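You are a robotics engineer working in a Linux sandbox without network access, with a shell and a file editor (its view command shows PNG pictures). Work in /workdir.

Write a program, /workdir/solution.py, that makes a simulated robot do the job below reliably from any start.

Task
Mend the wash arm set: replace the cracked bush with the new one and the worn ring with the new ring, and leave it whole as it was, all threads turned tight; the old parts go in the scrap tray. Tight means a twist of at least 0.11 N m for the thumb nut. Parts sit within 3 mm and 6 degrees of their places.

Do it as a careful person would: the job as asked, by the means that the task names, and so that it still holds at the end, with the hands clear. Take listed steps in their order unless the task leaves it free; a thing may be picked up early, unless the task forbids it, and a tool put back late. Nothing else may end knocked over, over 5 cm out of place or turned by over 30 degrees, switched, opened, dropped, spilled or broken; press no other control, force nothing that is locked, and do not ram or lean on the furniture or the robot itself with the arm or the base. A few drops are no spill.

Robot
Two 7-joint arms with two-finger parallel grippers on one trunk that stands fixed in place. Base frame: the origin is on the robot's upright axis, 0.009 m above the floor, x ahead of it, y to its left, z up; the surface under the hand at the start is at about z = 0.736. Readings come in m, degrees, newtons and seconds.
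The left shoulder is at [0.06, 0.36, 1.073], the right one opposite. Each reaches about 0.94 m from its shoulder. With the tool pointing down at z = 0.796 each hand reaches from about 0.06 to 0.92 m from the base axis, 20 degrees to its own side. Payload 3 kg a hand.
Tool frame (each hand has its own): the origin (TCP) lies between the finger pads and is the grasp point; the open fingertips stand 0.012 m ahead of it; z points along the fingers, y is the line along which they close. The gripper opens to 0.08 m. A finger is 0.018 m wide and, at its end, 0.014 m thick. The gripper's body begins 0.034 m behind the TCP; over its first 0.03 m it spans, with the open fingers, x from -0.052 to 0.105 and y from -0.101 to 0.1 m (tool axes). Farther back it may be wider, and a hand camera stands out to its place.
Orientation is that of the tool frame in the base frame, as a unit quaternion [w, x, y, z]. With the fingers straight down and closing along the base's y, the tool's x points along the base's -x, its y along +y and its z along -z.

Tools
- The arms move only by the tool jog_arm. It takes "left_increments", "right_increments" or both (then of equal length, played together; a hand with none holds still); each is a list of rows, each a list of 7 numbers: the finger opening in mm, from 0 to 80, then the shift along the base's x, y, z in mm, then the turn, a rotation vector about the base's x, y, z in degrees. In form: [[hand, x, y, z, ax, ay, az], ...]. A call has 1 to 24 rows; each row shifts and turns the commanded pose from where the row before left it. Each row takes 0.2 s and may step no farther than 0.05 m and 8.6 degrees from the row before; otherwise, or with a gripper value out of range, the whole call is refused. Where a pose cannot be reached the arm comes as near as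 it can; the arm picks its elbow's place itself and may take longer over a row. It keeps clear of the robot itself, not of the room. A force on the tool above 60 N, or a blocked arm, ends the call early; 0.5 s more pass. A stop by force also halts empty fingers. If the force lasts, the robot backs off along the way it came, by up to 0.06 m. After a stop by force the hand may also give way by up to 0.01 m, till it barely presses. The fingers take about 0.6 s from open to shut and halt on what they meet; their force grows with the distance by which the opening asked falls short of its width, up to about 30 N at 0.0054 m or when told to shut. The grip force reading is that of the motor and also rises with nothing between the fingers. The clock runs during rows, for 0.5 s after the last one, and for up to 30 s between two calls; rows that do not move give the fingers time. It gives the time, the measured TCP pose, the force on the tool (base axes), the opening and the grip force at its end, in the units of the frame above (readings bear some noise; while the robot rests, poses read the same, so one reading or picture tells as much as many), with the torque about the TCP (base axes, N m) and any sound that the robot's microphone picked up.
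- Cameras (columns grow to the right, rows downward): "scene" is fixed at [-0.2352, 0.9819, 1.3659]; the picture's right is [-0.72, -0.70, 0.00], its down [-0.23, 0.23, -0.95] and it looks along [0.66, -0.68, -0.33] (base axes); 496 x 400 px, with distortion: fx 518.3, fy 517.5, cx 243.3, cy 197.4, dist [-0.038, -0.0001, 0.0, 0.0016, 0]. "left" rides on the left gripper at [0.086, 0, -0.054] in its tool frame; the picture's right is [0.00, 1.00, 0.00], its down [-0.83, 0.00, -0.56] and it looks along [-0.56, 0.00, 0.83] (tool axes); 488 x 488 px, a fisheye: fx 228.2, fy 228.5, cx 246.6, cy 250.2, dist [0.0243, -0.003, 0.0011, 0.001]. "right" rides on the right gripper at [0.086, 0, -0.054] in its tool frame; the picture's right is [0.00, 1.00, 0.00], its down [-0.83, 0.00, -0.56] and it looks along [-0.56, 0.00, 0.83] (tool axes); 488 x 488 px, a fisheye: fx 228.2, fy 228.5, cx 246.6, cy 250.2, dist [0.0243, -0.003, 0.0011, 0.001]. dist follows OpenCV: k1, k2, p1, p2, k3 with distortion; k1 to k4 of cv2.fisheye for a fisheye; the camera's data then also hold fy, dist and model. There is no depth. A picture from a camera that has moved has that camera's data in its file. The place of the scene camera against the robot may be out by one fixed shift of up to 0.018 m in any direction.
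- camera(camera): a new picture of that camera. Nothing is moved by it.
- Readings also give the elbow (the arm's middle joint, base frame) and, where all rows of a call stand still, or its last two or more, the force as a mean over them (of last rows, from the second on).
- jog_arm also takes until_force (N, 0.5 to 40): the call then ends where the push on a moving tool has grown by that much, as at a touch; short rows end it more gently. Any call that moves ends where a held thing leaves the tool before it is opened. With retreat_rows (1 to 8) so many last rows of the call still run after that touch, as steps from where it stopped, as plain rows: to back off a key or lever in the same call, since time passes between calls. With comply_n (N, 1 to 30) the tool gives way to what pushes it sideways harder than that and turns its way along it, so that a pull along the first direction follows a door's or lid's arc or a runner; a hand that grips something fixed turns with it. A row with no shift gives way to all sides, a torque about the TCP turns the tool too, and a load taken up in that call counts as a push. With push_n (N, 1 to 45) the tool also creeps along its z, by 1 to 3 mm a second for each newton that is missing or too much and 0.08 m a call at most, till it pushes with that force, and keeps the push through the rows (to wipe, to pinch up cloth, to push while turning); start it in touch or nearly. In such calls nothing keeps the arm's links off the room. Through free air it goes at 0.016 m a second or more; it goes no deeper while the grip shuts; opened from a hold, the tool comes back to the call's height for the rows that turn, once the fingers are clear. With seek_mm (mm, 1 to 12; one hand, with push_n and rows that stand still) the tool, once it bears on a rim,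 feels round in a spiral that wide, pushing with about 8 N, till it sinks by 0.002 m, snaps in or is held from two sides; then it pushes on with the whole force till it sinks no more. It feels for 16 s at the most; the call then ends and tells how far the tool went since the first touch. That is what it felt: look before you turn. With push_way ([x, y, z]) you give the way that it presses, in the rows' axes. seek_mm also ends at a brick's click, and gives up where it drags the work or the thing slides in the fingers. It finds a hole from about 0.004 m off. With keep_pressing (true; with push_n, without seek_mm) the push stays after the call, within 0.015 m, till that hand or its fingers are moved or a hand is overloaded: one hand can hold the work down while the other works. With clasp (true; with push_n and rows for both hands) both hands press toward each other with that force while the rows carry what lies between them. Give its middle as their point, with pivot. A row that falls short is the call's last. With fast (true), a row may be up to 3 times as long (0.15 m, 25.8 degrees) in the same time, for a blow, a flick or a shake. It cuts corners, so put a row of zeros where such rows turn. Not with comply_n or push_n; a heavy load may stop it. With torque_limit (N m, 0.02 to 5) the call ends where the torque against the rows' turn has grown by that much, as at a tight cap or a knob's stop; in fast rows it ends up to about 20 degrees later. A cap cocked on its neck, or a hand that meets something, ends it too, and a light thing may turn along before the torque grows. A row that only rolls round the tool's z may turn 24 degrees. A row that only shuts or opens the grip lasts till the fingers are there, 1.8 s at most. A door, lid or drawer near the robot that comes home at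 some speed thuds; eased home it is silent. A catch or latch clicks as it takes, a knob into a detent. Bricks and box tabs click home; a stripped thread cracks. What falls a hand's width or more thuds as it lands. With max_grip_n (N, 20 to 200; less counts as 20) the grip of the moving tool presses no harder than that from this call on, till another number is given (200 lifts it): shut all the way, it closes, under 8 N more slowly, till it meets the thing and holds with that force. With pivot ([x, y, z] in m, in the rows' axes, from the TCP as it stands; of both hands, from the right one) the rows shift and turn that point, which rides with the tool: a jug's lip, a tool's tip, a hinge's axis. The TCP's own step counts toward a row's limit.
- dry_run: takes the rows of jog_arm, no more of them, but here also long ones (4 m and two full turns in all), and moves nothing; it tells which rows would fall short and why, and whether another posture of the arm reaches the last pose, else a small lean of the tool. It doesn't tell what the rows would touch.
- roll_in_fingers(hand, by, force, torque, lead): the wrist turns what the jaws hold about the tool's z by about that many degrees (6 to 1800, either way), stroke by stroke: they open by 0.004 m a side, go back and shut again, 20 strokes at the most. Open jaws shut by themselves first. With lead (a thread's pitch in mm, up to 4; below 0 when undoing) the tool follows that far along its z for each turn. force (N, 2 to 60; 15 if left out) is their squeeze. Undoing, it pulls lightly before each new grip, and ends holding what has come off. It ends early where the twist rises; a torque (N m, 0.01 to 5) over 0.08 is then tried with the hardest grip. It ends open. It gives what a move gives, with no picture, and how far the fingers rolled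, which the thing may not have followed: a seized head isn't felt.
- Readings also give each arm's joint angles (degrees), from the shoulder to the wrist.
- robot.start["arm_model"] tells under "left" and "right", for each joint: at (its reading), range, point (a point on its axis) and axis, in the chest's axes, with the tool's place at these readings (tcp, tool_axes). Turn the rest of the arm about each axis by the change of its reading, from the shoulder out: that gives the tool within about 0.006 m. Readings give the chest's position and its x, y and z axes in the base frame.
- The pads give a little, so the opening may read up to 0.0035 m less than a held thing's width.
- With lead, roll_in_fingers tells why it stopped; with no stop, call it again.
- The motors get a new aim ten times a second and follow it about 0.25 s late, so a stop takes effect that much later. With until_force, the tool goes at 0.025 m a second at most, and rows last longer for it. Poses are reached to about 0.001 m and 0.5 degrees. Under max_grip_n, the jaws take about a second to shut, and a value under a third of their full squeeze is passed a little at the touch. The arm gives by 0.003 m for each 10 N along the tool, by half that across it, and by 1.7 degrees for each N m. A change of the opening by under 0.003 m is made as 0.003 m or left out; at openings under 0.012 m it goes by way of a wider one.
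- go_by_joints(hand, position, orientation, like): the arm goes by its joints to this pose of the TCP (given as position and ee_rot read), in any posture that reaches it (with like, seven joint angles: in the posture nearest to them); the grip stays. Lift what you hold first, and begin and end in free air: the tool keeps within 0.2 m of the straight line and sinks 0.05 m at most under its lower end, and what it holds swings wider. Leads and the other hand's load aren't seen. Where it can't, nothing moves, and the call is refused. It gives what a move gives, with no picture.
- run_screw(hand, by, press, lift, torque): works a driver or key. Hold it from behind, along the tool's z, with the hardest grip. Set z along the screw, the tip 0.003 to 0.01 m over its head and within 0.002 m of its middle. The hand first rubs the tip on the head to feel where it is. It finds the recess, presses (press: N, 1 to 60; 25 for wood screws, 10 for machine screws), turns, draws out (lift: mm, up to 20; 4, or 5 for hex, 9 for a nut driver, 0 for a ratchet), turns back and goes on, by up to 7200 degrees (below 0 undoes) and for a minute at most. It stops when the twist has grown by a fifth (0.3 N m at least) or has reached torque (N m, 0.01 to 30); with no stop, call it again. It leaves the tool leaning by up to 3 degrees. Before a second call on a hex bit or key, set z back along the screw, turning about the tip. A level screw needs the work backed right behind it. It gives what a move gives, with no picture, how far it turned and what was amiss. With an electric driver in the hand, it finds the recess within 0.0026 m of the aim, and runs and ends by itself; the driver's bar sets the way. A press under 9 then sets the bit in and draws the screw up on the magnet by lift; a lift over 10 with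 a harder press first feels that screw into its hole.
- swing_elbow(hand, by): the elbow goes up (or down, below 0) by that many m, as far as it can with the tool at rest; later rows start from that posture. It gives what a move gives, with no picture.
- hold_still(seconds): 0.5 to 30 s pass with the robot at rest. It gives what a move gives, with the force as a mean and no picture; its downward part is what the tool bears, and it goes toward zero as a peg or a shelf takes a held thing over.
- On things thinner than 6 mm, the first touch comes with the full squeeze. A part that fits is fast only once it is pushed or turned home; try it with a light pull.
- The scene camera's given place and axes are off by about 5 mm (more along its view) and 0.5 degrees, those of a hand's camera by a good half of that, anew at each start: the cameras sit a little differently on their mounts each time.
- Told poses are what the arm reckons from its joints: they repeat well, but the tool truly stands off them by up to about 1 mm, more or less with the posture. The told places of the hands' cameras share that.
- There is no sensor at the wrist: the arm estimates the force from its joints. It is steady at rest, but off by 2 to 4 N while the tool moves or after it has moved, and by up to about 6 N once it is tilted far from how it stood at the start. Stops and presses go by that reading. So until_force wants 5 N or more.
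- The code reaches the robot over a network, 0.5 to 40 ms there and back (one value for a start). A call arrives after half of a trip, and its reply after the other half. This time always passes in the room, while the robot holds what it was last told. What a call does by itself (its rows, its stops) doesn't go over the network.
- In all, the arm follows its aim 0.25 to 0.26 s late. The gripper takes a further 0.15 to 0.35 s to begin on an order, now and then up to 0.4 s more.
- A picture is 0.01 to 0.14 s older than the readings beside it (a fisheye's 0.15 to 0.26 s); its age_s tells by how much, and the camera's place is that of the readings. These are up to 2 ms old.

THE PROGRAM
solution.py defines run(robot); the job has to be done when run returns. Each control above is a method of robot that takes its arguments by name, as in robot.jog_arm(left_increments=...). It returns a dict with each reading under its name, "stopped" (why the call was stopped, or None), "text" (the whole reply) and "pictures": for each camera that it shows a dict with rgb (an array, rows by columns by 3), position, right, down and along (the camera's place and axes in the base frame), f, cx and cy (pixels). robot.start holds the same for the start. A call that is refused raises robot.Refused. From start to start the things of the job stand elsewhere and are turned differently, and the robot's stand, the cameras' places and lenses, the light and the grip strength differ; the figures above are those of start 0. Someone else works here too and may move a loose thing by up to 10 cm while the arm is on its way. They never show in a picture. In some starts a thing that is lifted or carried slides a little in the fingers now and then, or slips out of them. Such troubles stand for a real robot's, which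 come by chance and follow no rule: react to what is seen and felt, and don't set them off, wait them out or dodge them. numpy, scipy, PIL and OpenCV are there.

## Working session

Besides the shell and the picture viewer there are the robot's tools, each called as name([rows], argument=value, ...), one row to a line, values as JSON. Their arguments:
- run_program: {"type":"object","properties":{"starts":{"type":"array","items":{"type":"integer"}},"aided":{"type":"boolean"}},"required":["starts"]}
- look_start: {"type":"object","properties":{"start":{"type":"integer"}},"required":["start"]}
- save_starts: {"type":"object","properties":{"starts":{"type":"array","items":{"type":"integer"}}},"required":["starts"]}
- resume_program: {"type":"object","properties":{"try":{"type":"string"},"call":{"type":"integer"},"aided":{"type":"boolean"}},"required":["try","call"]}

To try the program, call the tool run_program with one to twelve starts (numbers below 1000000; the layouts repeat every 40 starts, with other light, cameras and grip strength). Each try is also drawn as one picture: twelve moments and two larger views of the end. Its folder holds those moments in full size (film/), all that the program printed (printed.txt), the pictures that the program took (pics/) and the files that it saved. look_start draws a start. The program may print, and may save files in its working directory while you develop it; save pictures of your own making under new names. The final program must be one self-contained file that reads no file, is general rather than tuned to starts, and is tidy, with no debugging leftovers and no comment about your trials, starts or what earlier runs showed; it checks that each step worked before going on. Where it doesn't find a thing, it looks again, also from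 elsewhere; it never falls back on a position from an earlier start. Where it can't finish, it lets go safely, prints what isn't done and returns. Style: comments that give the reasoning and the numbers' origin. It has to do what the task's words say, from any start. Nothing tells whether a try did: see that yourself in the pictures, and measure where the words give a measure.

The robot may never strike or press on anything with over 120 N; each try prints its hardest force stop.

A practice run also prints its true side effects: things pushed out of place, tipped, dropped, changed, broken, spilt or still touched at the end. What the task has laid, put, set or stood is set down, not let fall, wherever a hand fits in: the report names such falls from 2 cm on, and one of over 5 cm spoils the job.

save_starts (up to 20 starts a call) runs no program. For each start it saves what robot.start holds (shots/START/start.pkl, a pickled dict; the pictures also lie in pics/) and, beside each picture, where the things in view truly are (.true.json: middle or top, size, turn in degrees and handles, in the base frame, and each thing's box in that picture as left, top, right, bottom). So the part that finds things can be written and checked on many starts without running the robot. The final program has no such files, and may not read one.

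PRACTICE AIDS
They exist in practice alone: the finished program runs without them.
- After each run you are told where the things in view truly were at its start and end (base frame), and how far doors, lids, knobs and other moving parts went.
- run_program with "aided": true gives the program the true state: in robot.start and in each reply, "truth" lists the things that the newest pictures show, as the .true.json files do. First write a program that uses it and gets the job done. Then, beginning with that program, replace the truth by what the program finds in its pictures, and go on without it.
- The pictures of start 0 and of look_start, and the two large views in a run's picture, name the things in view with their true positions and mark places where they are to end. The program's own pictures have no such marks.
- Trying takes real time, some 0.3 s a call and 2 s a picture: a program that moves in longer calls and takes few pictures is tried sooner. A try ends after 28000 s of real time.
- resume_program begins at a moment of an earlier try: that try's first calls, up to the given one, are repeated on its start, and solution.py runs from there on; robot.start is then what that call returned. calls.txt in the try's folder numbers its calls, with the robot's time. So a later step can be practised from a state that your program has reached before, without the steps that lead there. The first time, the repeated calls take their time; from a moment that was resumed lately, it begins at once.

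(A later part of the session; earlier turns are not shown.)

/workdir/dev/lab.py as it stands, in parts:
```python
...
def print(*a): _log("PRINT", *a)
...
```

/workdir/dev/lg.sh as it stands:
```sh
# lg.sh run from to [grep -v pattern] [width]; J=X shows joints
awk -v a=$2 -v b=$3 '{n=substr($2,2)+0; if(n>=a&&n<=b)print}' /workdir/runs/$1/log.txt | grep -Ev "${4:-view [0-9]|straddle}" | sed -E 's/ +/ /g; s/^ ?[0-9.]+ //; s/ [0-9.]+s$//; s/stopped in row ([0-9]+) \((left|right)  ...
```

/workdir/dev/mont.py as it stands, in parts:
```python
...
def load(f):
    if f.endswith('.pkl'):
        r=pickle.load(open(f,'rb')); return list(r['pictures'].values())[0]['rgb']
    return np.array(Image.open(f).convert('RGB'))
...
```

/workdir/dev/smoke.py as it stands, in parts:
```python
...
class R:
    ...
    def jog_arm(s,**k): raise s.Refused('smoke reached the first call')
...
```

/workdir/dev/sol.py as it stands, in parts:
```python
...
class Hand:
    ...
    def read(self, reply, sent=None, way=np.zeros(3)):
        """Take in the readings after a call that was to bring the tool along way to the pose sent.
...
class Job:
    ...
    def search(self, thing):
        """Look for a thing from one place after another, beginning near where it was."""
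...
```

```bash
cd /workdir; python3 - <<'E'
import re,glob,numpy as np
for s in ('037_start115','037_start35'):
    L=open(f'runs/{s}/log.txt').read().split('\n'); last=None; ctx=''
    print(s)
    for l in L:
        if '> ' in l and '->' not in l: ctx=l.split('> ')[1][:30]
        m=re.search(r'#(\d+).*find stand.*?\[([^\]]*)\] err \[([^\]]*)\]',l)
        if m:
            p=np.array(m[2].split(),float)-np.array(m[3].split(),float)
            if last is None or np.abs(p-last).max()>0.7: print('  ',m[1],np.round(p[:2]),ctx); last=p
E
sh dev/lg.sh 037_start115 8 45 | grep -v "see thumb\|dry" | cut -c1-150
```

```text
037_start115
   0 [793. -36.] survey
   10 [793. -36.] straddle_nut -53.1453781054323
   18 [792. -35.] straddle_nut -53.1453781054323
   42 [792. -34.] straddle_nut -53.1453781054323
   122 [792. -35.] pick_up cracked bush right 0
   228 [790. -34.] straddle_nut 210.9535369938376
   234 [791. -34.] straddle_nut 210.9535369938376
   238 [789. -33.] straddle_nut 210.9535369938376
   241 [789. -34.] straddle_nut 210.9535369938376
   244 [790. -34.] straddle_nut 210.9535369938376
   284 [789. -34.] straddle_nut 210.9535369938376
037_start35
   3 [793. -36.] calibrate stand
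   10 [793. -36.] straddle_nut -53.0822839309538
   21 [792. -36.] straddle_nut -53.0822839309538
   256 [791. -36.] straddle_nut 210.9143686931084
   259 [792. -37.] straddle_nut 210.9143686931084
   308 [791. -37.] straddle_nut 210.9143686931084
#8 find stand v4 s 0.53 [793.1 -37.1 755.9] err [ 0.1 -1.1 -7.6] yaw -0.2 !!
#8 find scrap tray v0 s 0.68 [ 640.8 -322.7 757.1] err [-2.2 4.3 1.1] yaw 0.1 !!
#8 find scrap tray v1 s 0.64 [ 640.3 -327.8 757.1] err [-2.7 -0.8 1.1] yaw 0.2
#8 find scrap tray v2 s 0.69 [ 642.8 -328.3 757.1] err [-0.2 -1.3 1.1] yaw 0.8
#8 find scrap tray v3 NONE
#8 find scrap tray v4 s 0.64 [ 643.6 -328.5 757.1] err [ 0.6 -1.5 1.1] yaw -0.4
#8 find new bush v0 s 0.68 [701.5 100.5 757.5] err [-2.5 0.5 1.5] tilt 0.3/0
#8 find new bush v1 s 0.84 [701.8 95.8 757. ] err [-2.2 -4.2 1. ] tilt 0.1/0 !!
#8 find new bush v2 s 0.81 [703. 99. 757.2] err [-1.1 -1. 1.2] tilt 0.4/0
#8 find new bush v3 s 0.85 [703.4 98.5 757.2] err [-0.6 -1.5 1.2] tilt 0.3/0
#8 find new bush v4 s 0.82 [703.2 99. 756.9] err [-0.8 -1. 0.9] tilt 0.5/0
#8 find new ring v0 s 0.85 [643. 143.5 757.2] err [-2. 0.5 1.2] tilt 0.2/0
#8 find new ring v1 s 0.75 [643.2 138.9 757.1] err [-1.8 -4.2 1.1] tilt 0.2/0 !!
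#8 find new ring v2 s 0.80 [643.6 142.3 757. ] err [-1.4 -0.7 1. ] tilt 0.2/0
#8 find new ring v3 s 0.78 [643.8 141.8 757.1] err [-1.1 -1.2 1.1] tilt 0.9/0
#8 find new ring v4 NONE
#8 > lay_aside thumb nut
#8 > pick_up thumb nut right 0
#8 > unscrew
#9 r 1 [-0.9 -2.3 1.3 -0.2 0.3 0 ] -> [792.8 -35.8 923.3] o 48.1 F [-0.4 0.7 -1.7] 
#10 find stand v5 s 0.84 [792.6 -36.5 757.1] err [-0.4 -0.5 0.6] yaw 0.8
#10 > descend right 16
#11 r 1 [ 0 -0.1 -13.1 0 0.2 0 ] -> [792.6 -35.6 910.6] o 48.1 F [ 0.5 1.1 -2. ] 
#12 r 1 [ 0 -0.1 -16.1 0 0.2 0 ] {uf: 7} -> [793. -35.6 894.4] o 48.1 F [ 0 -0.7 1.3] 
#13 r 2 [ 0 0 0.1 -0.4 -0.2 20 ] {'torque_limit': 5} -> [792.6 -35.9 894.2] o 34.2 F [-0.2 0.4 -0.4] 
#14 r 2 [ 0 0 0 0.4 0.2 -20 ] -> [792.7 -35.6 894.1] o 48.3 F [ 0.6 -1. -1.6] 
#15 find stand v6 s 0.83 [792.9 -36.7 757.1] err [-0.1 -0.7 0.6] yaw 0.9
#16 r 13 [ 0 0 0.9 -5.1 -2. 263.9] {'torque_limit': 0.4} -> [791.7 -35.1 894.9] o 35.1 F [-4.4 -0.8 -1. ] 
#17 r 13 [ 0 0 0 5.1 2. -263.8] -> [793.1 -35.8 895.8] o 48.1 F [ 1.6 0.7 -2.1] 
#18 find stand v7 s 0.83 [791.7 -35.6 757.1] err [-0.3 -0.6 0.6] yaw 0.7
#19 r 13 [ 0 0 0.9 -5. -2. 263.9] {'torque_limit': 0.4} -> [790.9 -35.9 895.8] o 35.3 F [-5.4 -3.8 -1.1] 
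#20 r 13 [ 0 0 0 5. 2. -263.9] -> [792.7 -35.6 896.4] o 48.3 F [ 0.7 0.9 -1.3] 
#21 find stand v8 s 0.83 [791.6 -35.8 757.1] err [-0.4 -0.8 0.6] yaw 0.6
#22 r 13 [ 0 0 0.9 -5.1 -2.2 263.9] {'torque_limit': 0.4} -> [791.3 -35.8 897.2] o 34.9 F [-6.6 -2.1 -0.8] 
#23 r 13 [ 0 0 0 5.1 2.2 -264. ] -> [793.2 -35.6 897.2] o 48.1 F [-0.3 1.5 -1. ] 
#24 find stand v9 s 0.84 [791.9 -35.8 757.1] err [-0.1 -0.8 0.6] yaw 0.5
#25 r 13 [ 0 0 0.9 -5. -2.1 263.9] {'torque_limit': 0.4} -> [791.1 -35.7 898.4] o 34.4 F [-4.7 0.2 -0.1] 
#26 r 13 [ 0 0 0 5. 2.1 -263.9] -> [792.7 -34.8 899.7] o 48.3 F [-0.4 0.9 1.2] 
#27 find stand v10 s 0.77 [791.7 -35. 757.1] err [-0.3 0 0.6] yaw 0.5
#28 r 1 [ 0 0 -2.2 0.1 -0.2 0 ] -> [793.1 -34.9 896.6] o 48.3 F [0.7 0.1 0.3] 
#29 r 13 [ 0 0 0.9 -5.8 -2.6 263.9] {'torque_limit': 0.4} -> [791.3 -35.5 897.4] o 34.4 F [-5.3 0.9 -1.5] 
#30 r 13 [ 0 0 0 5.8 2.6 -264.1] -> [792.8 -35.4 897.4] o 48.3 F [ 0.9 -0.6 -0.6] 
#31 find stand v11 s 0.83 [792.1 -35.6 757.1] err [ 0.1 -0.6 0.6] yaw 0.6
#32 r 13 [ 0 0 0.9 -5.7 -2.7 263.9] {'torque_limit': 0.4} -> [791.3 -35.7 898.8] o 34.9 F [-5. 0.2 -1.9] 
#33 r 13 [ 0 0 0 5.7 2.7 -263.9] -> [793.3 -35.3 899.6] o 47.9 F [0.7 0.4 0.1] 
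#34 find stand v12 s 0.83 [792.1 -35.7 757.1] err [ 0.1 -0.7 0.6] yaw 0.5
#35 r 13 [ 0 0 0.9 -5.6 -2.7 263.9] {'torque_limit': 0.4} -> [791.4 -35.8 899.9] o 35.3 F [-0.8 1.3 0.4] 
#36 r 13 [ 0 0 0 5.6 2.7 -263.9] -> [792.9 -35.2 900.1] o 48.3 F [-0.1 -1.7 -1.3] 
#37 find stand v13 s 0.83 [792.1 -35.6 757.1] err [ 0.1 -0.6 0.6] yaw 0.5
#38 r 13 [ 0 0 0.9 -5.7 -2.6 263.9] {'torque_limit': 0.4} -> [791.4 -35. 901.2] o 35.1 F [-4.6 0.7 0.6] 
#39 r 1 [ 0 0 6.6 0.1 -0.2 0 ] {uf: 6} -> [791.4 -34.9 901.3] o 35.1 F [-4.3 -1.1 0.2] STOP1 force on the tool changed by as much as was asked; the co
#40 r 1 [ 0 0 -0.7 0 0.1 0 ] -> [791.4 -34.9 901.3] o 35.1 F [-4.1 2.7 0.1] 
#41 r 13 [ 0 0 0 6.2 1.7 -264.1] -> [792.5 -35.8 900.4] o 48.1 F [ 0 0.4 -0.5] 
#42 find stand v14 s 0.84 [791.5 -35.1 757.1] err [-0.5 -1.1 0.6] yaw -0.1
#43 r 13 [ 0 0 0.9 -6. -1.6 263.9] {'torque_limit': 0.4} -> [790.7 -35.7 901.3] o 34.7 F [-7.5 -0.4 -1.4] 
#44 r 1 [ 0 0 5.6 0.3 0 0 ] {uf: 6} -> [792.9 -35.2 908. ] o 34.7 F [ 1.3 -0.3 -1.1] 
#44 > lift right
#45 r 1 [ 0 0 8. 0.1 -0.1 0 ] {uf: 12} -> [792.9 -35.4 915.7] o 34.7 F [-0.4 -0.3 -1.6] 
```

```bash
cd /workdir; for r in 015_start28 022_start1 022_start3; do echo == $r; grep -m1 -B4 "stops so far" runs/$r/log.txt | sed -E 's/ +/ /g' | cut -c1-330; done; cd runs/031_start113; python3 - <<'E'
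import json,glob,numpy as np
out=[]
for f in sorted(glob.glob('pics/*.json')):
    if 'scene' in f: continue
    d=json.load(open(f))
    p=np.array(d['position'])*1000; r,dn,al=[np.array(d[k]) for k in('right','down','along')]
    x=-0.83*dn-0.56*al; z=-0.56*dn+0.83*al
    out.append(f[5:10]+str(np.round(p-86*x+54*z).astype(int)))
print(' '.join(out))
E
```

```text
== 015_start28
 118.5 #45 see thumb nut v14 g10 s 0.67 vis 1.00 [774.8 393.2 907.4] err [ 0.9 -1.8 -0.6] tilt 0.7/1 0.07s
 118.5 #45 see new bush v14 g1 s 0.77 vis 1.00 [533.7 278.1 747.4] err [ 2.7 -0.8 0.4] tilt 0.8/0 0.01s
 118.5 #45 see new ring v14 g1 s 0.89 vis 1.00 [692.4 290.5 753.1] err [ 1.4 -1.5 0.1] tilt 0.4/0 0.01s
 118.5 #45 > set_down left 12
 120.3 #46 jog_ l 5 [ 0. 0. -139.8 -0.2 -1.2 0. ] -> [777.6 395.2 896.3] o 34.3 F [ -5. -0.3 -14.4] M [0.13, -0.22, -0.12] stopped in row 4 (left hand): the force on the tool passed its limit at 60 N (the readings are from after the stop); the commanded pose is now the measured one J [-17 42 18 84 -15 56 -74] {'head pan, tilt': 
== 022_start1
 295.6 #159 jog_ l 1 [0. 0. 0. 0. 0. 0.] -> [558.6 328.4 759. ] o 28.2 F [-2. 0.8 -2.3] M [0.02, -0.2, -0.08] J [-134 -37 144 131 52 27 -180] 
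 295.6 #159 > lift left
 297.1 #160 jog_ l 5 [ 0. 0. 149.5 -0. 0. -0. ] -> [558.8 328.4 908.6] o 28.2 F [-1.4 -0.5 -3.7] M [0.24, -0.15, 0.06] J [-112 -16 116 136 23 39 -160] 
 299.8 #162 jog_ l 10 [ -4.7 -13.2 0.1 43. -19.1 32.9] -> [554.2 315.4 908.8] o 28.2 F [-3.2 0.6 -1.7] M [0.3, -0.23, 0.12] J [ -80 -56 103 143 17 26 -101] 
 302.6 #164 jog_ l 6 [ -0. -0.1 -103.9 35.6 -15.8 0.1] -> [555.6 313.9 825. ] o 28.2 F [-8.5 -4.1 -4.9] M [0.63, -0.25, -0.34] stopped in row 6 (left hand): the arm was blocked (forearm on something outside); the commanded pose is now the measured one J [-75 -94 117 132 7 36 -68] {'the left forearm leant on something, up to 105 
== 022_start3
 285.7 #159 jog_ r 1 [0. 0. 0. 0. 0. 0.] -> [492.8 154.5 763.4] o 28.4 F [-0.7 0.4 2.5] M [-0.07, 0.13, -0.16] J [ -98 -56 144 94 43 46 -148] 
 285.7 #159 > lift right
 287.6 #160 jog_ r 6 [ 0. 0. 155.6 0. -0. -0. ] -> [493.3 154.3 918.8] o 28.4 F [-0.7 1.2 1. ] M [0.0, 0.05, -0.17] J [ -92 -41 135 96 33 58 -143] 
 290.4 #162 jog_ r 11 [ 69.9 -50.9 0.1 -35.1 -31.2 -41.9] -> [563.2 102.8 918.4] o 28.4 F [-0.1 0.5 5. ] M [0.35, 0.33, -0.07] J [-79 -69 112 89 16 62 -89] 
 292.4 #164 jog_ r 6 [ 0. 0.1 -103.8 -29.2 -25.9 -0. ] -> [562.6 106. 820.4] o 28.4 F [ 1.2 -1.9 4.3] M [0.55, 0.33, 0.0] stopped in row 6 (right hand): the arm was blocked; the commanded pose is now the measured one J [-83 -93 114 69 -7 76 -66] {'the right forearm leant on something, up to 25 N': '', 'stops so far': 1}
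000_l[ 540  327 1052] 000_r[ 517 -226 1068] 004_l[660  30 986] 007_l[729  43 916] 009_l[729  41 916] 013_l[729  44 919] 019_l[728  44 891] 023_l[728  44 892] 027_l[728  44 893] 031_l[728  44 894] 035_l[729  44 896] 039_l[729  44 897] 043_l[729  44 898] 047_l[728  44 899] 053_l[728  44 900] 062_l[691 298 921] 068_l[691 298 920] 071_l[726  43 921] 080_l[598 -14 920] 086_l[598 -14 920] 089_l[726  44 920] 098_l[535 175 920] 104_l[535 175 920] 109_r[535 173 922] 111_r[534 172 826] 119_r[ 665 -312  920] 125_r[ 665 -311  920] 129_l[717 111 919] 138_l[466  89 920] 144_l[465  89 920] 147_l[725  41 919] 156_l[541 177 919] 162_l[540 178 920] 166_r[540 179 921] 169_r[540 179 826] 176_r[ 658 -267  921] 182_r[ 658 -267  920] 186_l[517 265 920] 188_l[518 265 825] 196_l[725  42 920] 201_l[724  42 920] 207_l[467  88 920] 209_l[467  89 817] 216_l[658 103 920] 222_l[718 110 920] 223_l[718 110 920] 226_l[607 194 920] 228_l[607 195 826] 235_l[727  44 920] 239_l[726  45 888] 243_l[727  46 919] 246_l[598 -14 919] 248_l[598 -14 823] 256_l[727  43 920] 261_l[726  44 920] 262_l[726  44 920] 265_l[691 298 920] 267_l[690 298 825] 275_l[728  43 920] 280_l[728  43 897] 284_l[729  43 896] 287_l[728  43 895] 291_l[728  43 894] 294_l[728  43 893] 297_l[729  43 891] 301_l[729  43 890] 304_l[728  43 890] 305_l[728  43 890] 308_l[728  43 890] 311_l[728  43 890] 316_l[728  43 892] 323_l[727  42 892] 328_l[728  43 891] 330_l[728  43 920] 331_l[728  43 920] 335_r[ 581 -288  950]
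```

```bash
cd /workdir; cat > solution.py <<'E'
def run(robot):
    r=robot.start
    print(r.get('stopped'),{a:b for a,b in r.items() if not a.startswith(('right','chest','text','truth','pictures','stopped','head','arm_m'))})
E
```

```text
(no output)
```

resume_program(try="031_start113", call=60)

```text
start 113: the program ran to its end; ended at 129 s after 0 calls; force stops 2, the hardest at 60 N; side effects: sa rinse is still touched; picture: runs/038_start113/film.png
truly, at the start (base frame, m): new bush middle [0.518, 0.27, 0.76], turned 176.0 degrees; grey wash arm middle [0.728, 0.044, 0.822], turned -83.0 degrees; new ring middle [0.607, 0.195, 0.759], turned -174.0 degrees; steel rinse arm middle [0.728, 0.044, 0.861], turned -83.0 degrees; thumb nut middle [0.728, 0.044, 0.883], turned -83.0 degrees; cracked bush middle [0.728, 0.044, 0.8], turned -83.0 degrees; worn ring middle [0.728, 0.044, 0.843], turned -83.0 degrees; scrap tray top [0.663, -0.277, 0.756], turned -83.0 degrees; scrap tray middle [0.663, -0.277, 0.767], turned -83.0 degrees; service stand middle [0.728, 0.044, 0.819], turned -83.0 degrees; green kit board middle [0.698, 0.04, 0.749], turned -83.0 degrees
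truly, at the end (base frame, m): new bush middle [0.518, 0.27, 0.76], turned 176.0 degrees; grey wash arm middle [0.727, 0.043, 0.822], turned -83.0 degrees; new ring middle [0.607, 0.195, 0.759], turned -174.0 degrees; steel rinse arm middle [0.727, 0.043, 0.914], turned -83.0 degrees; thumb nut middle [0.692, 0.298, 0.761], turned 20.0 degrees; cracked bush middle [0.727, 0.043, 0.8], turned -83.0 degrees; worn ring middle [0.727, 0.043, 0.843], turned -83.0 degrees; scrap tray top [0.663, -0.277, 0.756], turned -83.0 degrees; service stand middle [0.728, 0.043, 0.819], turned -83.0 degrees; green kit board middle [0.698, 0.04, 0.749], turned -83.0 degrees; wash arm leaflet middle [0.97, 0.075, 0.879], turned -83.0 degrees; scrap tray middle [0.663, -0.277, 0.767], turned -83.0 degrees
None {'time': 128.7, 'left_position': [0.7271, 0.0437, 0.92], 'left_ee_rot': [-0.001, 0.663, 0.749, 0.0], 'left_contact_force': [0.6, 0.1, -2.0], 'left_moment': [0.14, 0.16, 0.02], 'left_opening': 0.036, 'left_grip_force': 48.7, 'left_joint angles': [12.3, 44.8, 18.2, 76.2, -14.5, 61.4, -50.4], 'left_elbow': [0.3258, 0.2752, 1.2421], "left joints allow a turn about the tool's z of": [170.0, -190.0], 'stops so far': '2, the hardest at 60 N'}
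```

resume_program(try="031_start113", call=205)

```text
start 113: the program ran to its end; ended at 318 s after 0 calls; force stops 0; side effects: none; picture: runs/039_start113/film.png
truly, at the start (base frame, m): new bush middle [0.518, 0.27, 0.76], turned 176.0 degrees; grey wash arm middle [0.728, 0.044, 0.822], turned -83.0 degrees; new ring middle [0.607, 0.195, 0.759], turned -174.0 degrees; steel rinse arm middle [0.728, 0.044, 0.861], turned -83.0 degrees; thumb nut middle [0.728, 0.044, 0.883], turned -83.0 degrees; cracked bush middle [0.728, 0.044, 0.8], turned -83.0 degrees; worn ring middle [0.728, 0.044, 0.843], turned -83.0 degrees; scrap tray top [0.663, -0.277, 0.756], turned -83.0 degrees; scrap tray middle [0.663, -0.277, 0.767], turned -83.0 degrees; service stand middle [0.728, 0.044, 0.819], turned -83.0 degrees; green kit board middle [0.698, 0.04, 0.749], turned -83.0 degrees
truly, at the end (base frame, m): new bush middle [0.728, 0.043, 0.8], turned 97.0 degrees; grey wash arm middle [0.728, 0.043, 0.822], turned -76.0 degrees; new ring middle [0.607, 0.195, 0.759], turned -174.0 degrees; steel rinse arm middle [0.6, -0.014, 0.763], turned -83.0 degrees; thumb nut middle [0.692, 0.298, 0.761], turned 20.0 degrees; cracked bush middle [0.66, -0.267, 0.764], turned -83.0 degrees; worn ring middle [0.667, -0.313, 0.763], turned -157.0 degrees; scrap tray top [0.663, -0.277, 0.756], turned -83.0 degrees; service stand middle [0.728, 0.043, 0.819], turned -83.0 degrees; green kit board middle [0.698, 0.04, 0.749], turned -83.0 degrees; wash arm leaflet middle [0.97, 0.075, 0.879], turned -83.0 degrees; scrap tray middle [0.663, -0.277, 0.767], turned -83.0 degrees
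None {'time': 318.4, 'left_position': [0.7278, 0.0456, 0.9191], 'left_ee_rot': [-0.003, 0.66, 0.751, -0.003], 'left_contact_force': [0.9, 1.1, 0.4], 'left_moment': [-0.01, 0.19, 0.18], 'left_opening': 0.0, 'left_grip_force': 32.9, 'left_joint angles': [5.7, 47.0, 27.7, 75.8, -22.2, 62.9, -46.6], 'left_elbow': [0.3358, 0.2942, 1.2351], "left joints allow a turn about the tool's z of": [170.0, -180.0], 'stops so far': '2, the hardest at 60 N'}
```

resume_program(try="031_start113", call=36)

```text
start 113: the program ran to its end; ended at 97 s after 0 calls; force stops 0; side effects: sa nut is still touched; picture: runs/040_start113/film.png
truly, at the start (base frame, m): new bush middle [0.518, 0.27, 0.76], turned 176.0 degrees; grey wash arm middle [0.728, 0.044, 0.822], turned -83.0 degrees; new ring middle [0.607, 0.195, 0.759], turned -174.0 degrees; steel rinse arm middle [0.728, 0.044, 0.861], turned -83.0 degrees; thumb nut middle [0.728, 0.044, 0.883], turned -83.0 degrees; cracked bush middle [0.728, 0.044, 0.8], turned -83.0 degrees; worn ring middle [0.728, 0.044, 0.843], turned -83.0 degrees; scrap tray top [0.663, -0.277, 0.756], turned -83.0 degrees; scrap tray middle [0.663, -0.277, 0.767], turned -83.0 degrees; service stand middle [0.728, 0.044, 0.819], turned -83.0 degrees; green kit board middle [0.698, 0.04, 0.749], turned -83.0 degrees
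truly, at the end (base frame, m): new bush middle [0.518, 0.27, 0.76], turned 176.0 degrees; grey wash arm middle [0.728, 0.043, 0.822], turned -83.0 degrees; new ring middle [0.607, 0.195, 0.759], turned -174.0 degrees; steel rinse arm middle [0.728, 0.043, 0.861], turned -83.0 degrees; thumb nut middle [0.728, 0.043, 0.89], turned -109.0 degrees; cracked bush middle [0.728, 0.043, 0.8], turned -83.0 degrees; worn ring middle [0.728, 0.043, 0.843], turned -83.0 degrees; scrap tray top [0.663, -0.277, 0.756], turned -83.0 degrees; service stand middle [0.728, 0.043, 0.819], turned -83.0 degrees; green kit board middle [0.698, 0.04, 0.749], turned -83.0 degrees; wash arm leaflet middle [0.97, 0.075, 0.879], turned -83.0 degrees; scrap tray middle [0.663, -0.277, 0.767], turned -83.0 degrees
None {'time': 97.2, 'left_position': [0.7276, 0.0431, 0.8996], 'left_ee_rot': [0.0, -0.438, 0.899, 0.001], 'left_contact_force': [-0.7, -1.2, -3.6], 'left_moment': [0.23, -0.23, -0.07], 'left_opening': 0.0343, 'left_grip_force': 48.7, 'left_joint angles': [26.7, 44.9, -1.8, 76.9, 1.4, 58.3, 76.7], 'left_elbow': [0.3128, 0.2362, 1.2391], "left joints allow a turn about the tool's z of": [310.0, -50.0]}
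```

resume_program(try="031_start113", call=42)

```text
start 113: the program ran to its end; ended at 108 s after 0 calls; force stops 0; side effects: sa nut is still touched; picture: runs/041_start113/film.png
truly, at the start (base frame, m): new bush middle [0.518, 0.27, 0.76], turned 176.0 degrees; grey wash arm middle [0.728, 0.044, 0.822], turned -83.0 degrees; new ring middle [0.607, 0.195, 0.759], turned -174.0 degrees; steel rinse arm middle [0.728, 0.044, 0.861], turned -83.0 degrees; thumb nut middle [0.728, 0.044, 0.883], turned -83.0 degrees; cracked bush middle [0.728, 0.044, 0.8], turned -83.0 degrees; worn ring middle [0.728, 0.044, 0.843], turned -83.0 degrees; scrap tray top [0.663, -0.277, 0.756], turned -83.0 degrees; scrap tray middle [0.663, -0.277, 0.767], turned -83.0 degrees; service stand middle [0.728, 0.044, 0.819], turned -83.0 degrees; green kit board middle [0.698, 0.04, 0.749], turned -83.0 degrees
truly, at the end (base frame, m): new bush middle [0.518, 0.27, 0.76], turned 176.0 degrees; grey wash arm middle [0.728, 0.043, 0.822], turned -83.0 degrees; new ring middle [0.607, 0.195, 0.759], turned -174.0 degrees; steel rinse arm middle [0.728, 0.043, 0.861], turned -83.0 degrees; thumb nut middle [0.728, 0.043, 0.898], turned 154.0 degrees; cracked bush middle [0.728, 0.043, 0.8], turned -83.0 degrees; worn ring middle [0.728, 0.043, 0.843], turned -83.0 degrees; scrap tray top [0.663, -0.277, 0.756], turned -83.0 degrees; service stand middle [0.728, 0.043, 0.819], turned -83.0 degrees; green kit board middle [0.698, 0.04, 0.749], turned -83.0 degrees; wash arm leaflet middle [0.97, 0.075, 0.879], turned -83.0 degrees; scrap tray middle [0.663, -0.277, 0.767], turned -83.0 degrees
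None {'time': 107.9, 'left_position': [0.7281, 0.0433, 0.9078], 'left_ee_rot': [-0.001, -0.437, 0.9, 0.0], 'left_contact_force': [1.8, -0.2, -0.7], 'left_moment': [0.09, 0.25, -0.06], 'left_opening': 0.0343, 'left_grip_force': 48.7, 'left_joint angles': [27.3, 44.4, -2.7, 76.5, 2.3, 59.2, 76.0], 'left_elbow': [0.3108, 0.2352, 1.2411], "left joints allow a turn about the tool's z of": [310.0, -50.0]}
```

resume_program(try="031_start113", call=49)

```text
start 113: the program ran to its end; ended at 117 s after 0 calls; force stops 0; side effects: sa nut is still touched; picture: runs/042_start113/film.png
truly, at the start (base frame, m): new bush middle [0.518, 0.27, 0.76], turned 176.0 degrees; grey wash arm middle [0.728, 0.044, 0.822], turned -83.0 degrees; new ring middle [0.607, 0.195, 0.759], turned -174.0 degrees; steel rinse arm middle [0.728, 0.044, 0.861], turned -83.0 degrees; thumb nut middle [0.728, 0.044, 0.883], turned -83.0 degrees; cracked bush middle [0.728, 0.044, 0.8], turned -83.0 degrees; worn ring middle [0.728, 0.044, 0.843], turned -83.0 degrees; scrap tray top [0.663, -0.277, 0.756], turned -83.0 degrees; scrap tray middle [0.663, -0.277, 0.767], turned -83.0 degrees; service stand middle [0.728, 0.044, 0.819], turned -83.0 degrees; green kit board middle [0.698, 0.04, 0.749], turned -83.0 degrees
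truly, at the end (base frame, m): new bush middle [0.518, 0.27, 0.76], turned 176.0 degrees; grey wash arm middle [0.728, 0.043, 0.822], turned -83.0 degrees; new ring middle [0.607, 0.195, 0.759], turned -174.0 degrees; steel rinse arm middle [0.728, 0.043, 0.861], turned -83.0 degrees; thumb nut middle [0.692, 0.299, 0.761], turned 22.0 degrees; cracked bush middle [0.728, 0.043, 0.8], turned -83.0 degrees; worn ring middle [0.728, 0.043, 0.843], turned -83.0 degrees; scrap tray top [0.663, -0.277, 0.756], turned -83.0 degrees; service stand middle [0.728, 0.043, 0.819], turned -83.0 degrees; green kit board middle [0.698, 0.04, 0.749], turned -83.0 degrees; wash arm leaflet middle [0.97, 0.075, 0.879], turned -83.0 degrees; crew kit board middle [0.556, 0.198, 0.414], turned -83.0 degrees
stopped in row 2 (left hand): the force on the tool changed by as much as was asked; the commanded pose now lies on the row's line, as far along as the tool got {'time': 117.4, 'left_position': [0.6922, 0.2986, 0.7756], 'left_ee_rot': [-0.001, 0.661, 0.751, 0.0], 'left_contact_force': [0.5, 2.1, 0.3], 'left_moment': [-0.09, -0.03, 0.06], 'left_opening': 0.034, 'left_grip_force': 48.7, 'left_joint angles': [-6.7, 41.6, 12.5, 105.8, -14.9, 34.3, -67.6], 'left_elbow': [0.3298, 0.3742, 1.2561], "left joints allow a turn about the tool's z of": [160.0, -230.0]}
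```

resume_program(try="031_start113", call=58)

```text
start 113: the program ran to its end; ended at 126 s after 0 calls; force stops 0; side effects: sa rinse is still touched; picture: runs/043_start113/film.png
truly, at the start (base frame, m): new bush middle [0.518, 0.27, 0.76], turned 176.0 degrees; grey wash arm middle [0.728, 0.044, 0.822], turned -83.0 degrees; new ring middle [0.607, 0.195, 0.759], turned -174.0 degrees; steel rinse arm middle [0.728, 0.044, 0.861], turned -83.0 degrees; thumb nut middle [0.728, 0.044, 0.883], turned -83.0 degrees; cracked bush middle [0.728, 0.044, 0.8], turned -83.0 degrees; worn ring middle [0.728, 0.044, 0.843], turned -83.0 degrees; scrap tray top [0.663, -0.277, 0.756], turned -83.0 degrees; scrap tray middle [0.663, -0.277, 0.767], turned -83.0 degrees; service stand middle [0.728, 0.044, 0.819], turned -83.0 degrees; green kit board middle [0.698, 0.04, 0.749], turned -83.0 degrees
truly, at the end (base frame, m): new bush middle [0.518, 0.27, 0.76], turned 176.0 degrees; grey wash arm middle [0.727, 0.043, 0.822], turned -83.0 degrees; new ring middle [0.607, 0.195, 0.759], turned -174.0 degrees; steel rinse arm middle [0.727, 0.043, 0.861], turned -83.0 degrees; thumb nut middle [0.692, 0.299, 0.761], turned 22.0 degrees; cracked bush middle [0.727, 0.043, 0.8], turned -83.0 degrees; worn ring middle [0.727, 0.043, 0.843], turned -83.0 degrees; scrap tray top [0.663, -0.277, 0.756], turned -83.0 degrees; service stand middle [0.728, 0.043, 0.819], turned -83.0 degrees; green kit board middle [0.698, 0.04, 0.749], turned -83.0 degrees; wash arm leaflet middle [0.97, 0.075, 0.879], turned -83.0 degrees; scrap tray middle [0.663, -0.277, 0.767], turned -83.0 degrees
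None {'time': 126.4, 'left_position': [0.7268, 0.0433, 0.8715], 'left_ee_rot': [-0.001, 0.661, 0.75, 0.0], 'left_contact_force': [-0.1, 0.8, 0.6], 'left_mean force': [-0.26, 0.78, 0.45], 'left_moment': [0.09, -0.08, 0.08], 'left_opening': 0.0357, 'left_grip_force': 49.2, 'left_joint angles': [12.7, 48.6, 17.5, 77.1, -15.6, 56.8, -49.6], 'left_elbow': [0.3362, 0.2719, 1.2231], "left joints allow a turn about the tool's z of": [170.0, -190.0]}
```

```bash
cd /workdir; cat > solution.py <<'E'
def run(robot):
    def p(r): print(r.get('stopped'),{a:b for a,b in r.items() if not a.startswith(('right','chest','text','truth','pictures','stopped','head','arm_m','left_j','left_e','left j'))})
    p(robot.start)
    p(robot.jog_arm(left_increments=[[0,0,0,11,0,0,0]]*2))
E
```

```text
(no output)
```

resume_program(try="031_start113", call=59)

```text
start 113: the program ran to its end; ended at 129 s after 1 calls; force stops 0; side effects: sa rinse is still touched; picture: runs/044_start113/film.png
truly, at the start (base frame, m): new bush middle [0.518, 0.27, 0.76], turned 176.0 degrees; grey wash arm middle [0.728, 0.044, 0.822], turned -83.0 degrees; new ring middle [0.607, 0.195, 0.759], turned -174.0 degrees; steel rinse arm middle [0.728, 0.044, 0.861], turned -83.0 degrees; thumb nut middle [0.728, 0.044, 0.883], turned -83.0 degrees; cracked bush middle [0.728, 0.044, 0.8], turned -83.0 degrees; worn ring middle [0.728, 0.044, 0.843], turned -83.0 degrees; scrap tray top [0.663, -0.277, 0.756], turned -83.0 degrees; scrap tray middle [0.663, -0.277, 0.767], turned -83.0 degrees; service stand middle [0.728, 0.044, 0.819], turned -83.0 degrees; green kit board middle [0.698, 0.04, 0.749], turned -83.0 degrees
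truly, at the end (base frame, m): new bush middle [0.518, 0.27, 0.76], turned 176.0 degrees; grey wash arm middle [0.727, 0.043, 0.822], turned -83.0 degrees; new ring middle [0.607, 0.195, 0.759], turned -174.0 degrees; steel rinse arm middle [0.727, 0.043, 0.909], turned -83.0 degrees; thumb nut middle [0.692, 0.299, 0.761], turned 22.0 degrees; cracked bush middle [0.727, 0.043, 0.8], turned -83.0 degrees; worn ring middle [0.727, 0.043, 0.843], turned -83.0 degrees; scrap tray top [0.663, -0.277, 0.756], turned -83.0 degrees; service stand middle [0.728, 0.043, 0.819], turned -83.0 degrees; green kit board middle [0.698, 0.04, 0.749], turned -83.0 degrees; wash arm leaflet middle [0.97, 0.075, 0.879], turned -83.0 degrees; scrap tray middle [0.663, -0.277, 0.767], turned -83.0 degrees
None {'time': 127.9, 'left_position': [0.7279, 0.0433, 0.8974], 'left_contact_force': [0.9, 0.3, -1.5], 'left_moment': [-0.06, -0.02, 0.01], 'left_opening': 0.0357, 'left_grip_force': 48.7}
None {'time': 128.8, 'left_position': [0.7275, 0.0434, 0.9188], 'left_contact_force': [0.3, 0.5, -2.1], 'left_moment': [0.24, 0.02, -0.09], 'left_opening': 0.0357, 'left_grip_force': 49.5}
```

```bash
cd /workdir/dev && ls && grep -n "TIGHT\|def tighten\|def screw_on\|def straddle_nut\|twist" sol.py
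```

```text
base.py
base2.py
base3.py
chaos.py
cols.py
cov.py
d1.py
d2.py
d3.py
d4.py
d5.py
d6.py
d7.py
dims.py
dims2.py
dr.py
e1.py
e2.py
e3.py
e4.py
e5.py
e6.py
e7.py
e8.py
ed.py
foot.py
geo.py
jr.py
k1.py
kin.py
lab.py
lg.sh
ll.sh
mk.sh
mkc.sh
mkl.sh
mont.py
o1.py
o10.py
o11.py
o12.py
o13.py
o14.py
o15.py
o16.py
o2.py
o3.py
o4.py
o5.py
o6.py
o7.py
o8.py
o9.py
rec.py
rt.py
rt2.py
rt3.py
sd.py
sm.py
smoke.py
sol.py
sol_v1.py
sol_v2.py
sol_v3.py
sol_v4.py
sol_v5a.py
sol_v6.py
sol_v7.py
t1.py
t10.py
t2.py
t3.py
t4.py
t5.py
t5b.py
t5c.py
t6.py
t7.py
t8.py
t9.py
te.py
tr.py
tw.py
v1.py
w1.py
w2.py
x1.py
x2.py
33:TIGHT = 0.38       # N m: the 0.11 asked for, the 0.2 that the arm's estimate may be off, and a margin
721:        self.twist = reply[f"{self.side}_moment"][2]
757:        """The aim nearest to the commanded pose; its yaw is the twist that is left when the tool is set upright."""
1727:    def straddle_nut(self, yaw):
1771:    def screw_on(self):
1799:    def tighten(self):
1800:        """One stroke in steps, till the nut twice in a row withstands the twist; tells whether it did.
1802:        The twist reads steadily only at rest. Pads and arm take up a step of 4, so the loose stand stays put.
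1808:            if withstood and hand.twist > TIGHT:
1810:            withstood = hand.twist > TIGHT
```

```bash
cd /workdir/dev && cat ed.py mk.sh smoke.py tw.py; wc -l sol.py
```

```text
import re
s=open('/workdir/dev/sol.py').read()
def rep(a,b,n=1):
    global s
    assert s.count(a)==n,(s.count(a),a)
    s=s.replace(a,b)
def between(a,b,new):
    global s
    assert s.count(a)==1,(s.count(a),a)
    i=s.index(a); j=s.index(b,i); s=s[:i]+new+s[j:]
def save(): open('/workdir/dev/sol.py','w').write(s)
cat /workdir/dev/sol.py /workdir/dev/foot.py > /workdir/solution.py && python3 -m py_compile /workdir/solution.py && rm -rf /workdir/__pycache__ && echo built
import sys,os;sys.path.insert(0,'/workdir');sys.path.insert(0,'/workdir/dev')
from truth import start
S=start(7);os.makedirs('/tmp/smoke',exist_ok=True);os.chdir('/tmp/smoke')
import solution
class R:
    class Refused(Exception): pass
    start=S
    def jog_arm(s,**k): raise s.Refused('smoke reached the first call')
solution.run(R())
import re,glob,sys,numpy as np
for f in sorted(glob.glob('/workdir/runs/%s/log.txt'%sys.argv[1])):
    L=open(f).read().split('\n'); i=max(k for k,l in enumerate(L) if '> screw_on' in l)
    out=[]
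    for l in L[i:]:
        m=re.search(r' o +([0-9.]+) F.* M \[([^\]]*)\]',l)
        if '> line_up' in l: break
        if m: out.append(('o' if float(m[1])>42 else 'Q' if 'torque_limit' in l else '')+'%d'%round(100*float(m[2].split(',')[2])))
    print(f[14:26],' '.join(out))
1968 sol.py
```

```bash
cd /workdir/dev && sed -n 1,70p sol.py
```

```text
"""Mend the wash arm set: swap its cracked bush and worn ring for the new ones.

The set is a stack on the spindle of a loose stand. From the foot up: bush, grey
wash arm, ring, steel rinse arm, thumb nut. The hand nearer to the stand strips the
stack and builds it up again. The other hand fetches and carries what the first
cannot reach; a part changes hands, or grips, by being laid down on the green board.

Everything is found in the hand cameras, by fitting the edges of a model to the
picture. Nothing is trusted to stay put: each part is looked at right before it is
gripped, and its place in the fingers is measured before it is set down. A part that
slips out is searched for, and set on its foot again if it has landed on another face.

Lengths are in mm, angles in degrees and forces in N. The sizes of the things were
measured in calibrated pictures; those of the hand come from the robot's data.
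"""
import time
from dataclasses import dataclass, field, replace
from functools import cached_property, lru_cache
from itertools import islice
from typing import Callable, NamedTuple

import cv2
import numpy as np
from scipy.spatial.transform import Rotation

CARRY = 166        # TCP over the board in transit: a held part passes 10 over the nut
CLOSE_LOOK = 55    # height over the grip from which a lying part is measured
LEAN = 47          # tool lean at which the palm passes the spindle to reach the bush
MARGIN = 3         # least gap planned to anything that is not to be touched
TOUCH = 7          # a touch: over the force estimate's error of 2 to 4 N
SETTLE = 0.45      # s: a picture is up to 0.26 s old, and the arm sways a little longer
PITCH = 1.25       # the stud's M8 thread
TIGHT = 0.38       # N m: the 0.11 asked for, the 0.2 that the arm's estimate may be off, and a margin
RUNNING = 0.4      # N m by which that estimate swings on a running thread; the loose stand turns along at 0.7
STROKE = 264       # one turn of the wrist on the nut, of the 328 that its joint has
WRIST = 212        # from the TCP back to where the wrist's axes meet
STRETCH = 797      # from the shoulder to there; the arm is at its end at 805
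MOVED = 130        # how far round its last place a thing is sought: it may have been moved by 100
MEETING = 540      # ahead of the trunk, where a part passes from hand to hand
TIPPED = 30        # tilt beyond which a part may not fall back on its foot when it is laid down
ATTEMPTS = 12      # grips that one part may take on its way, changes of hand included

UP = np.array([0.0, 0.0, 1.0])


class Mishap(Exception):
    """A step went wrong in a way that a fresh look and another attempt can mend."""


class Stuck(Exception):
    """The job cannot go on."""


class Buried(Stuck):
    """A part lies where no hand can grip it."""


# ---------------------------------------------------------------------------------
# Geometry
# ---------------------------------------------------------------------------------

def turn(x=0.0, y=0.0, z=0.0):
    """The matrix of a rotation vector."""
    return cv2.Rodrigues(np.radians([float(x), y, z]))[0]


def turn_vector(matrix):
    return Rotation.from_matrix(matrix).as_rotvec(degrees=True)
```

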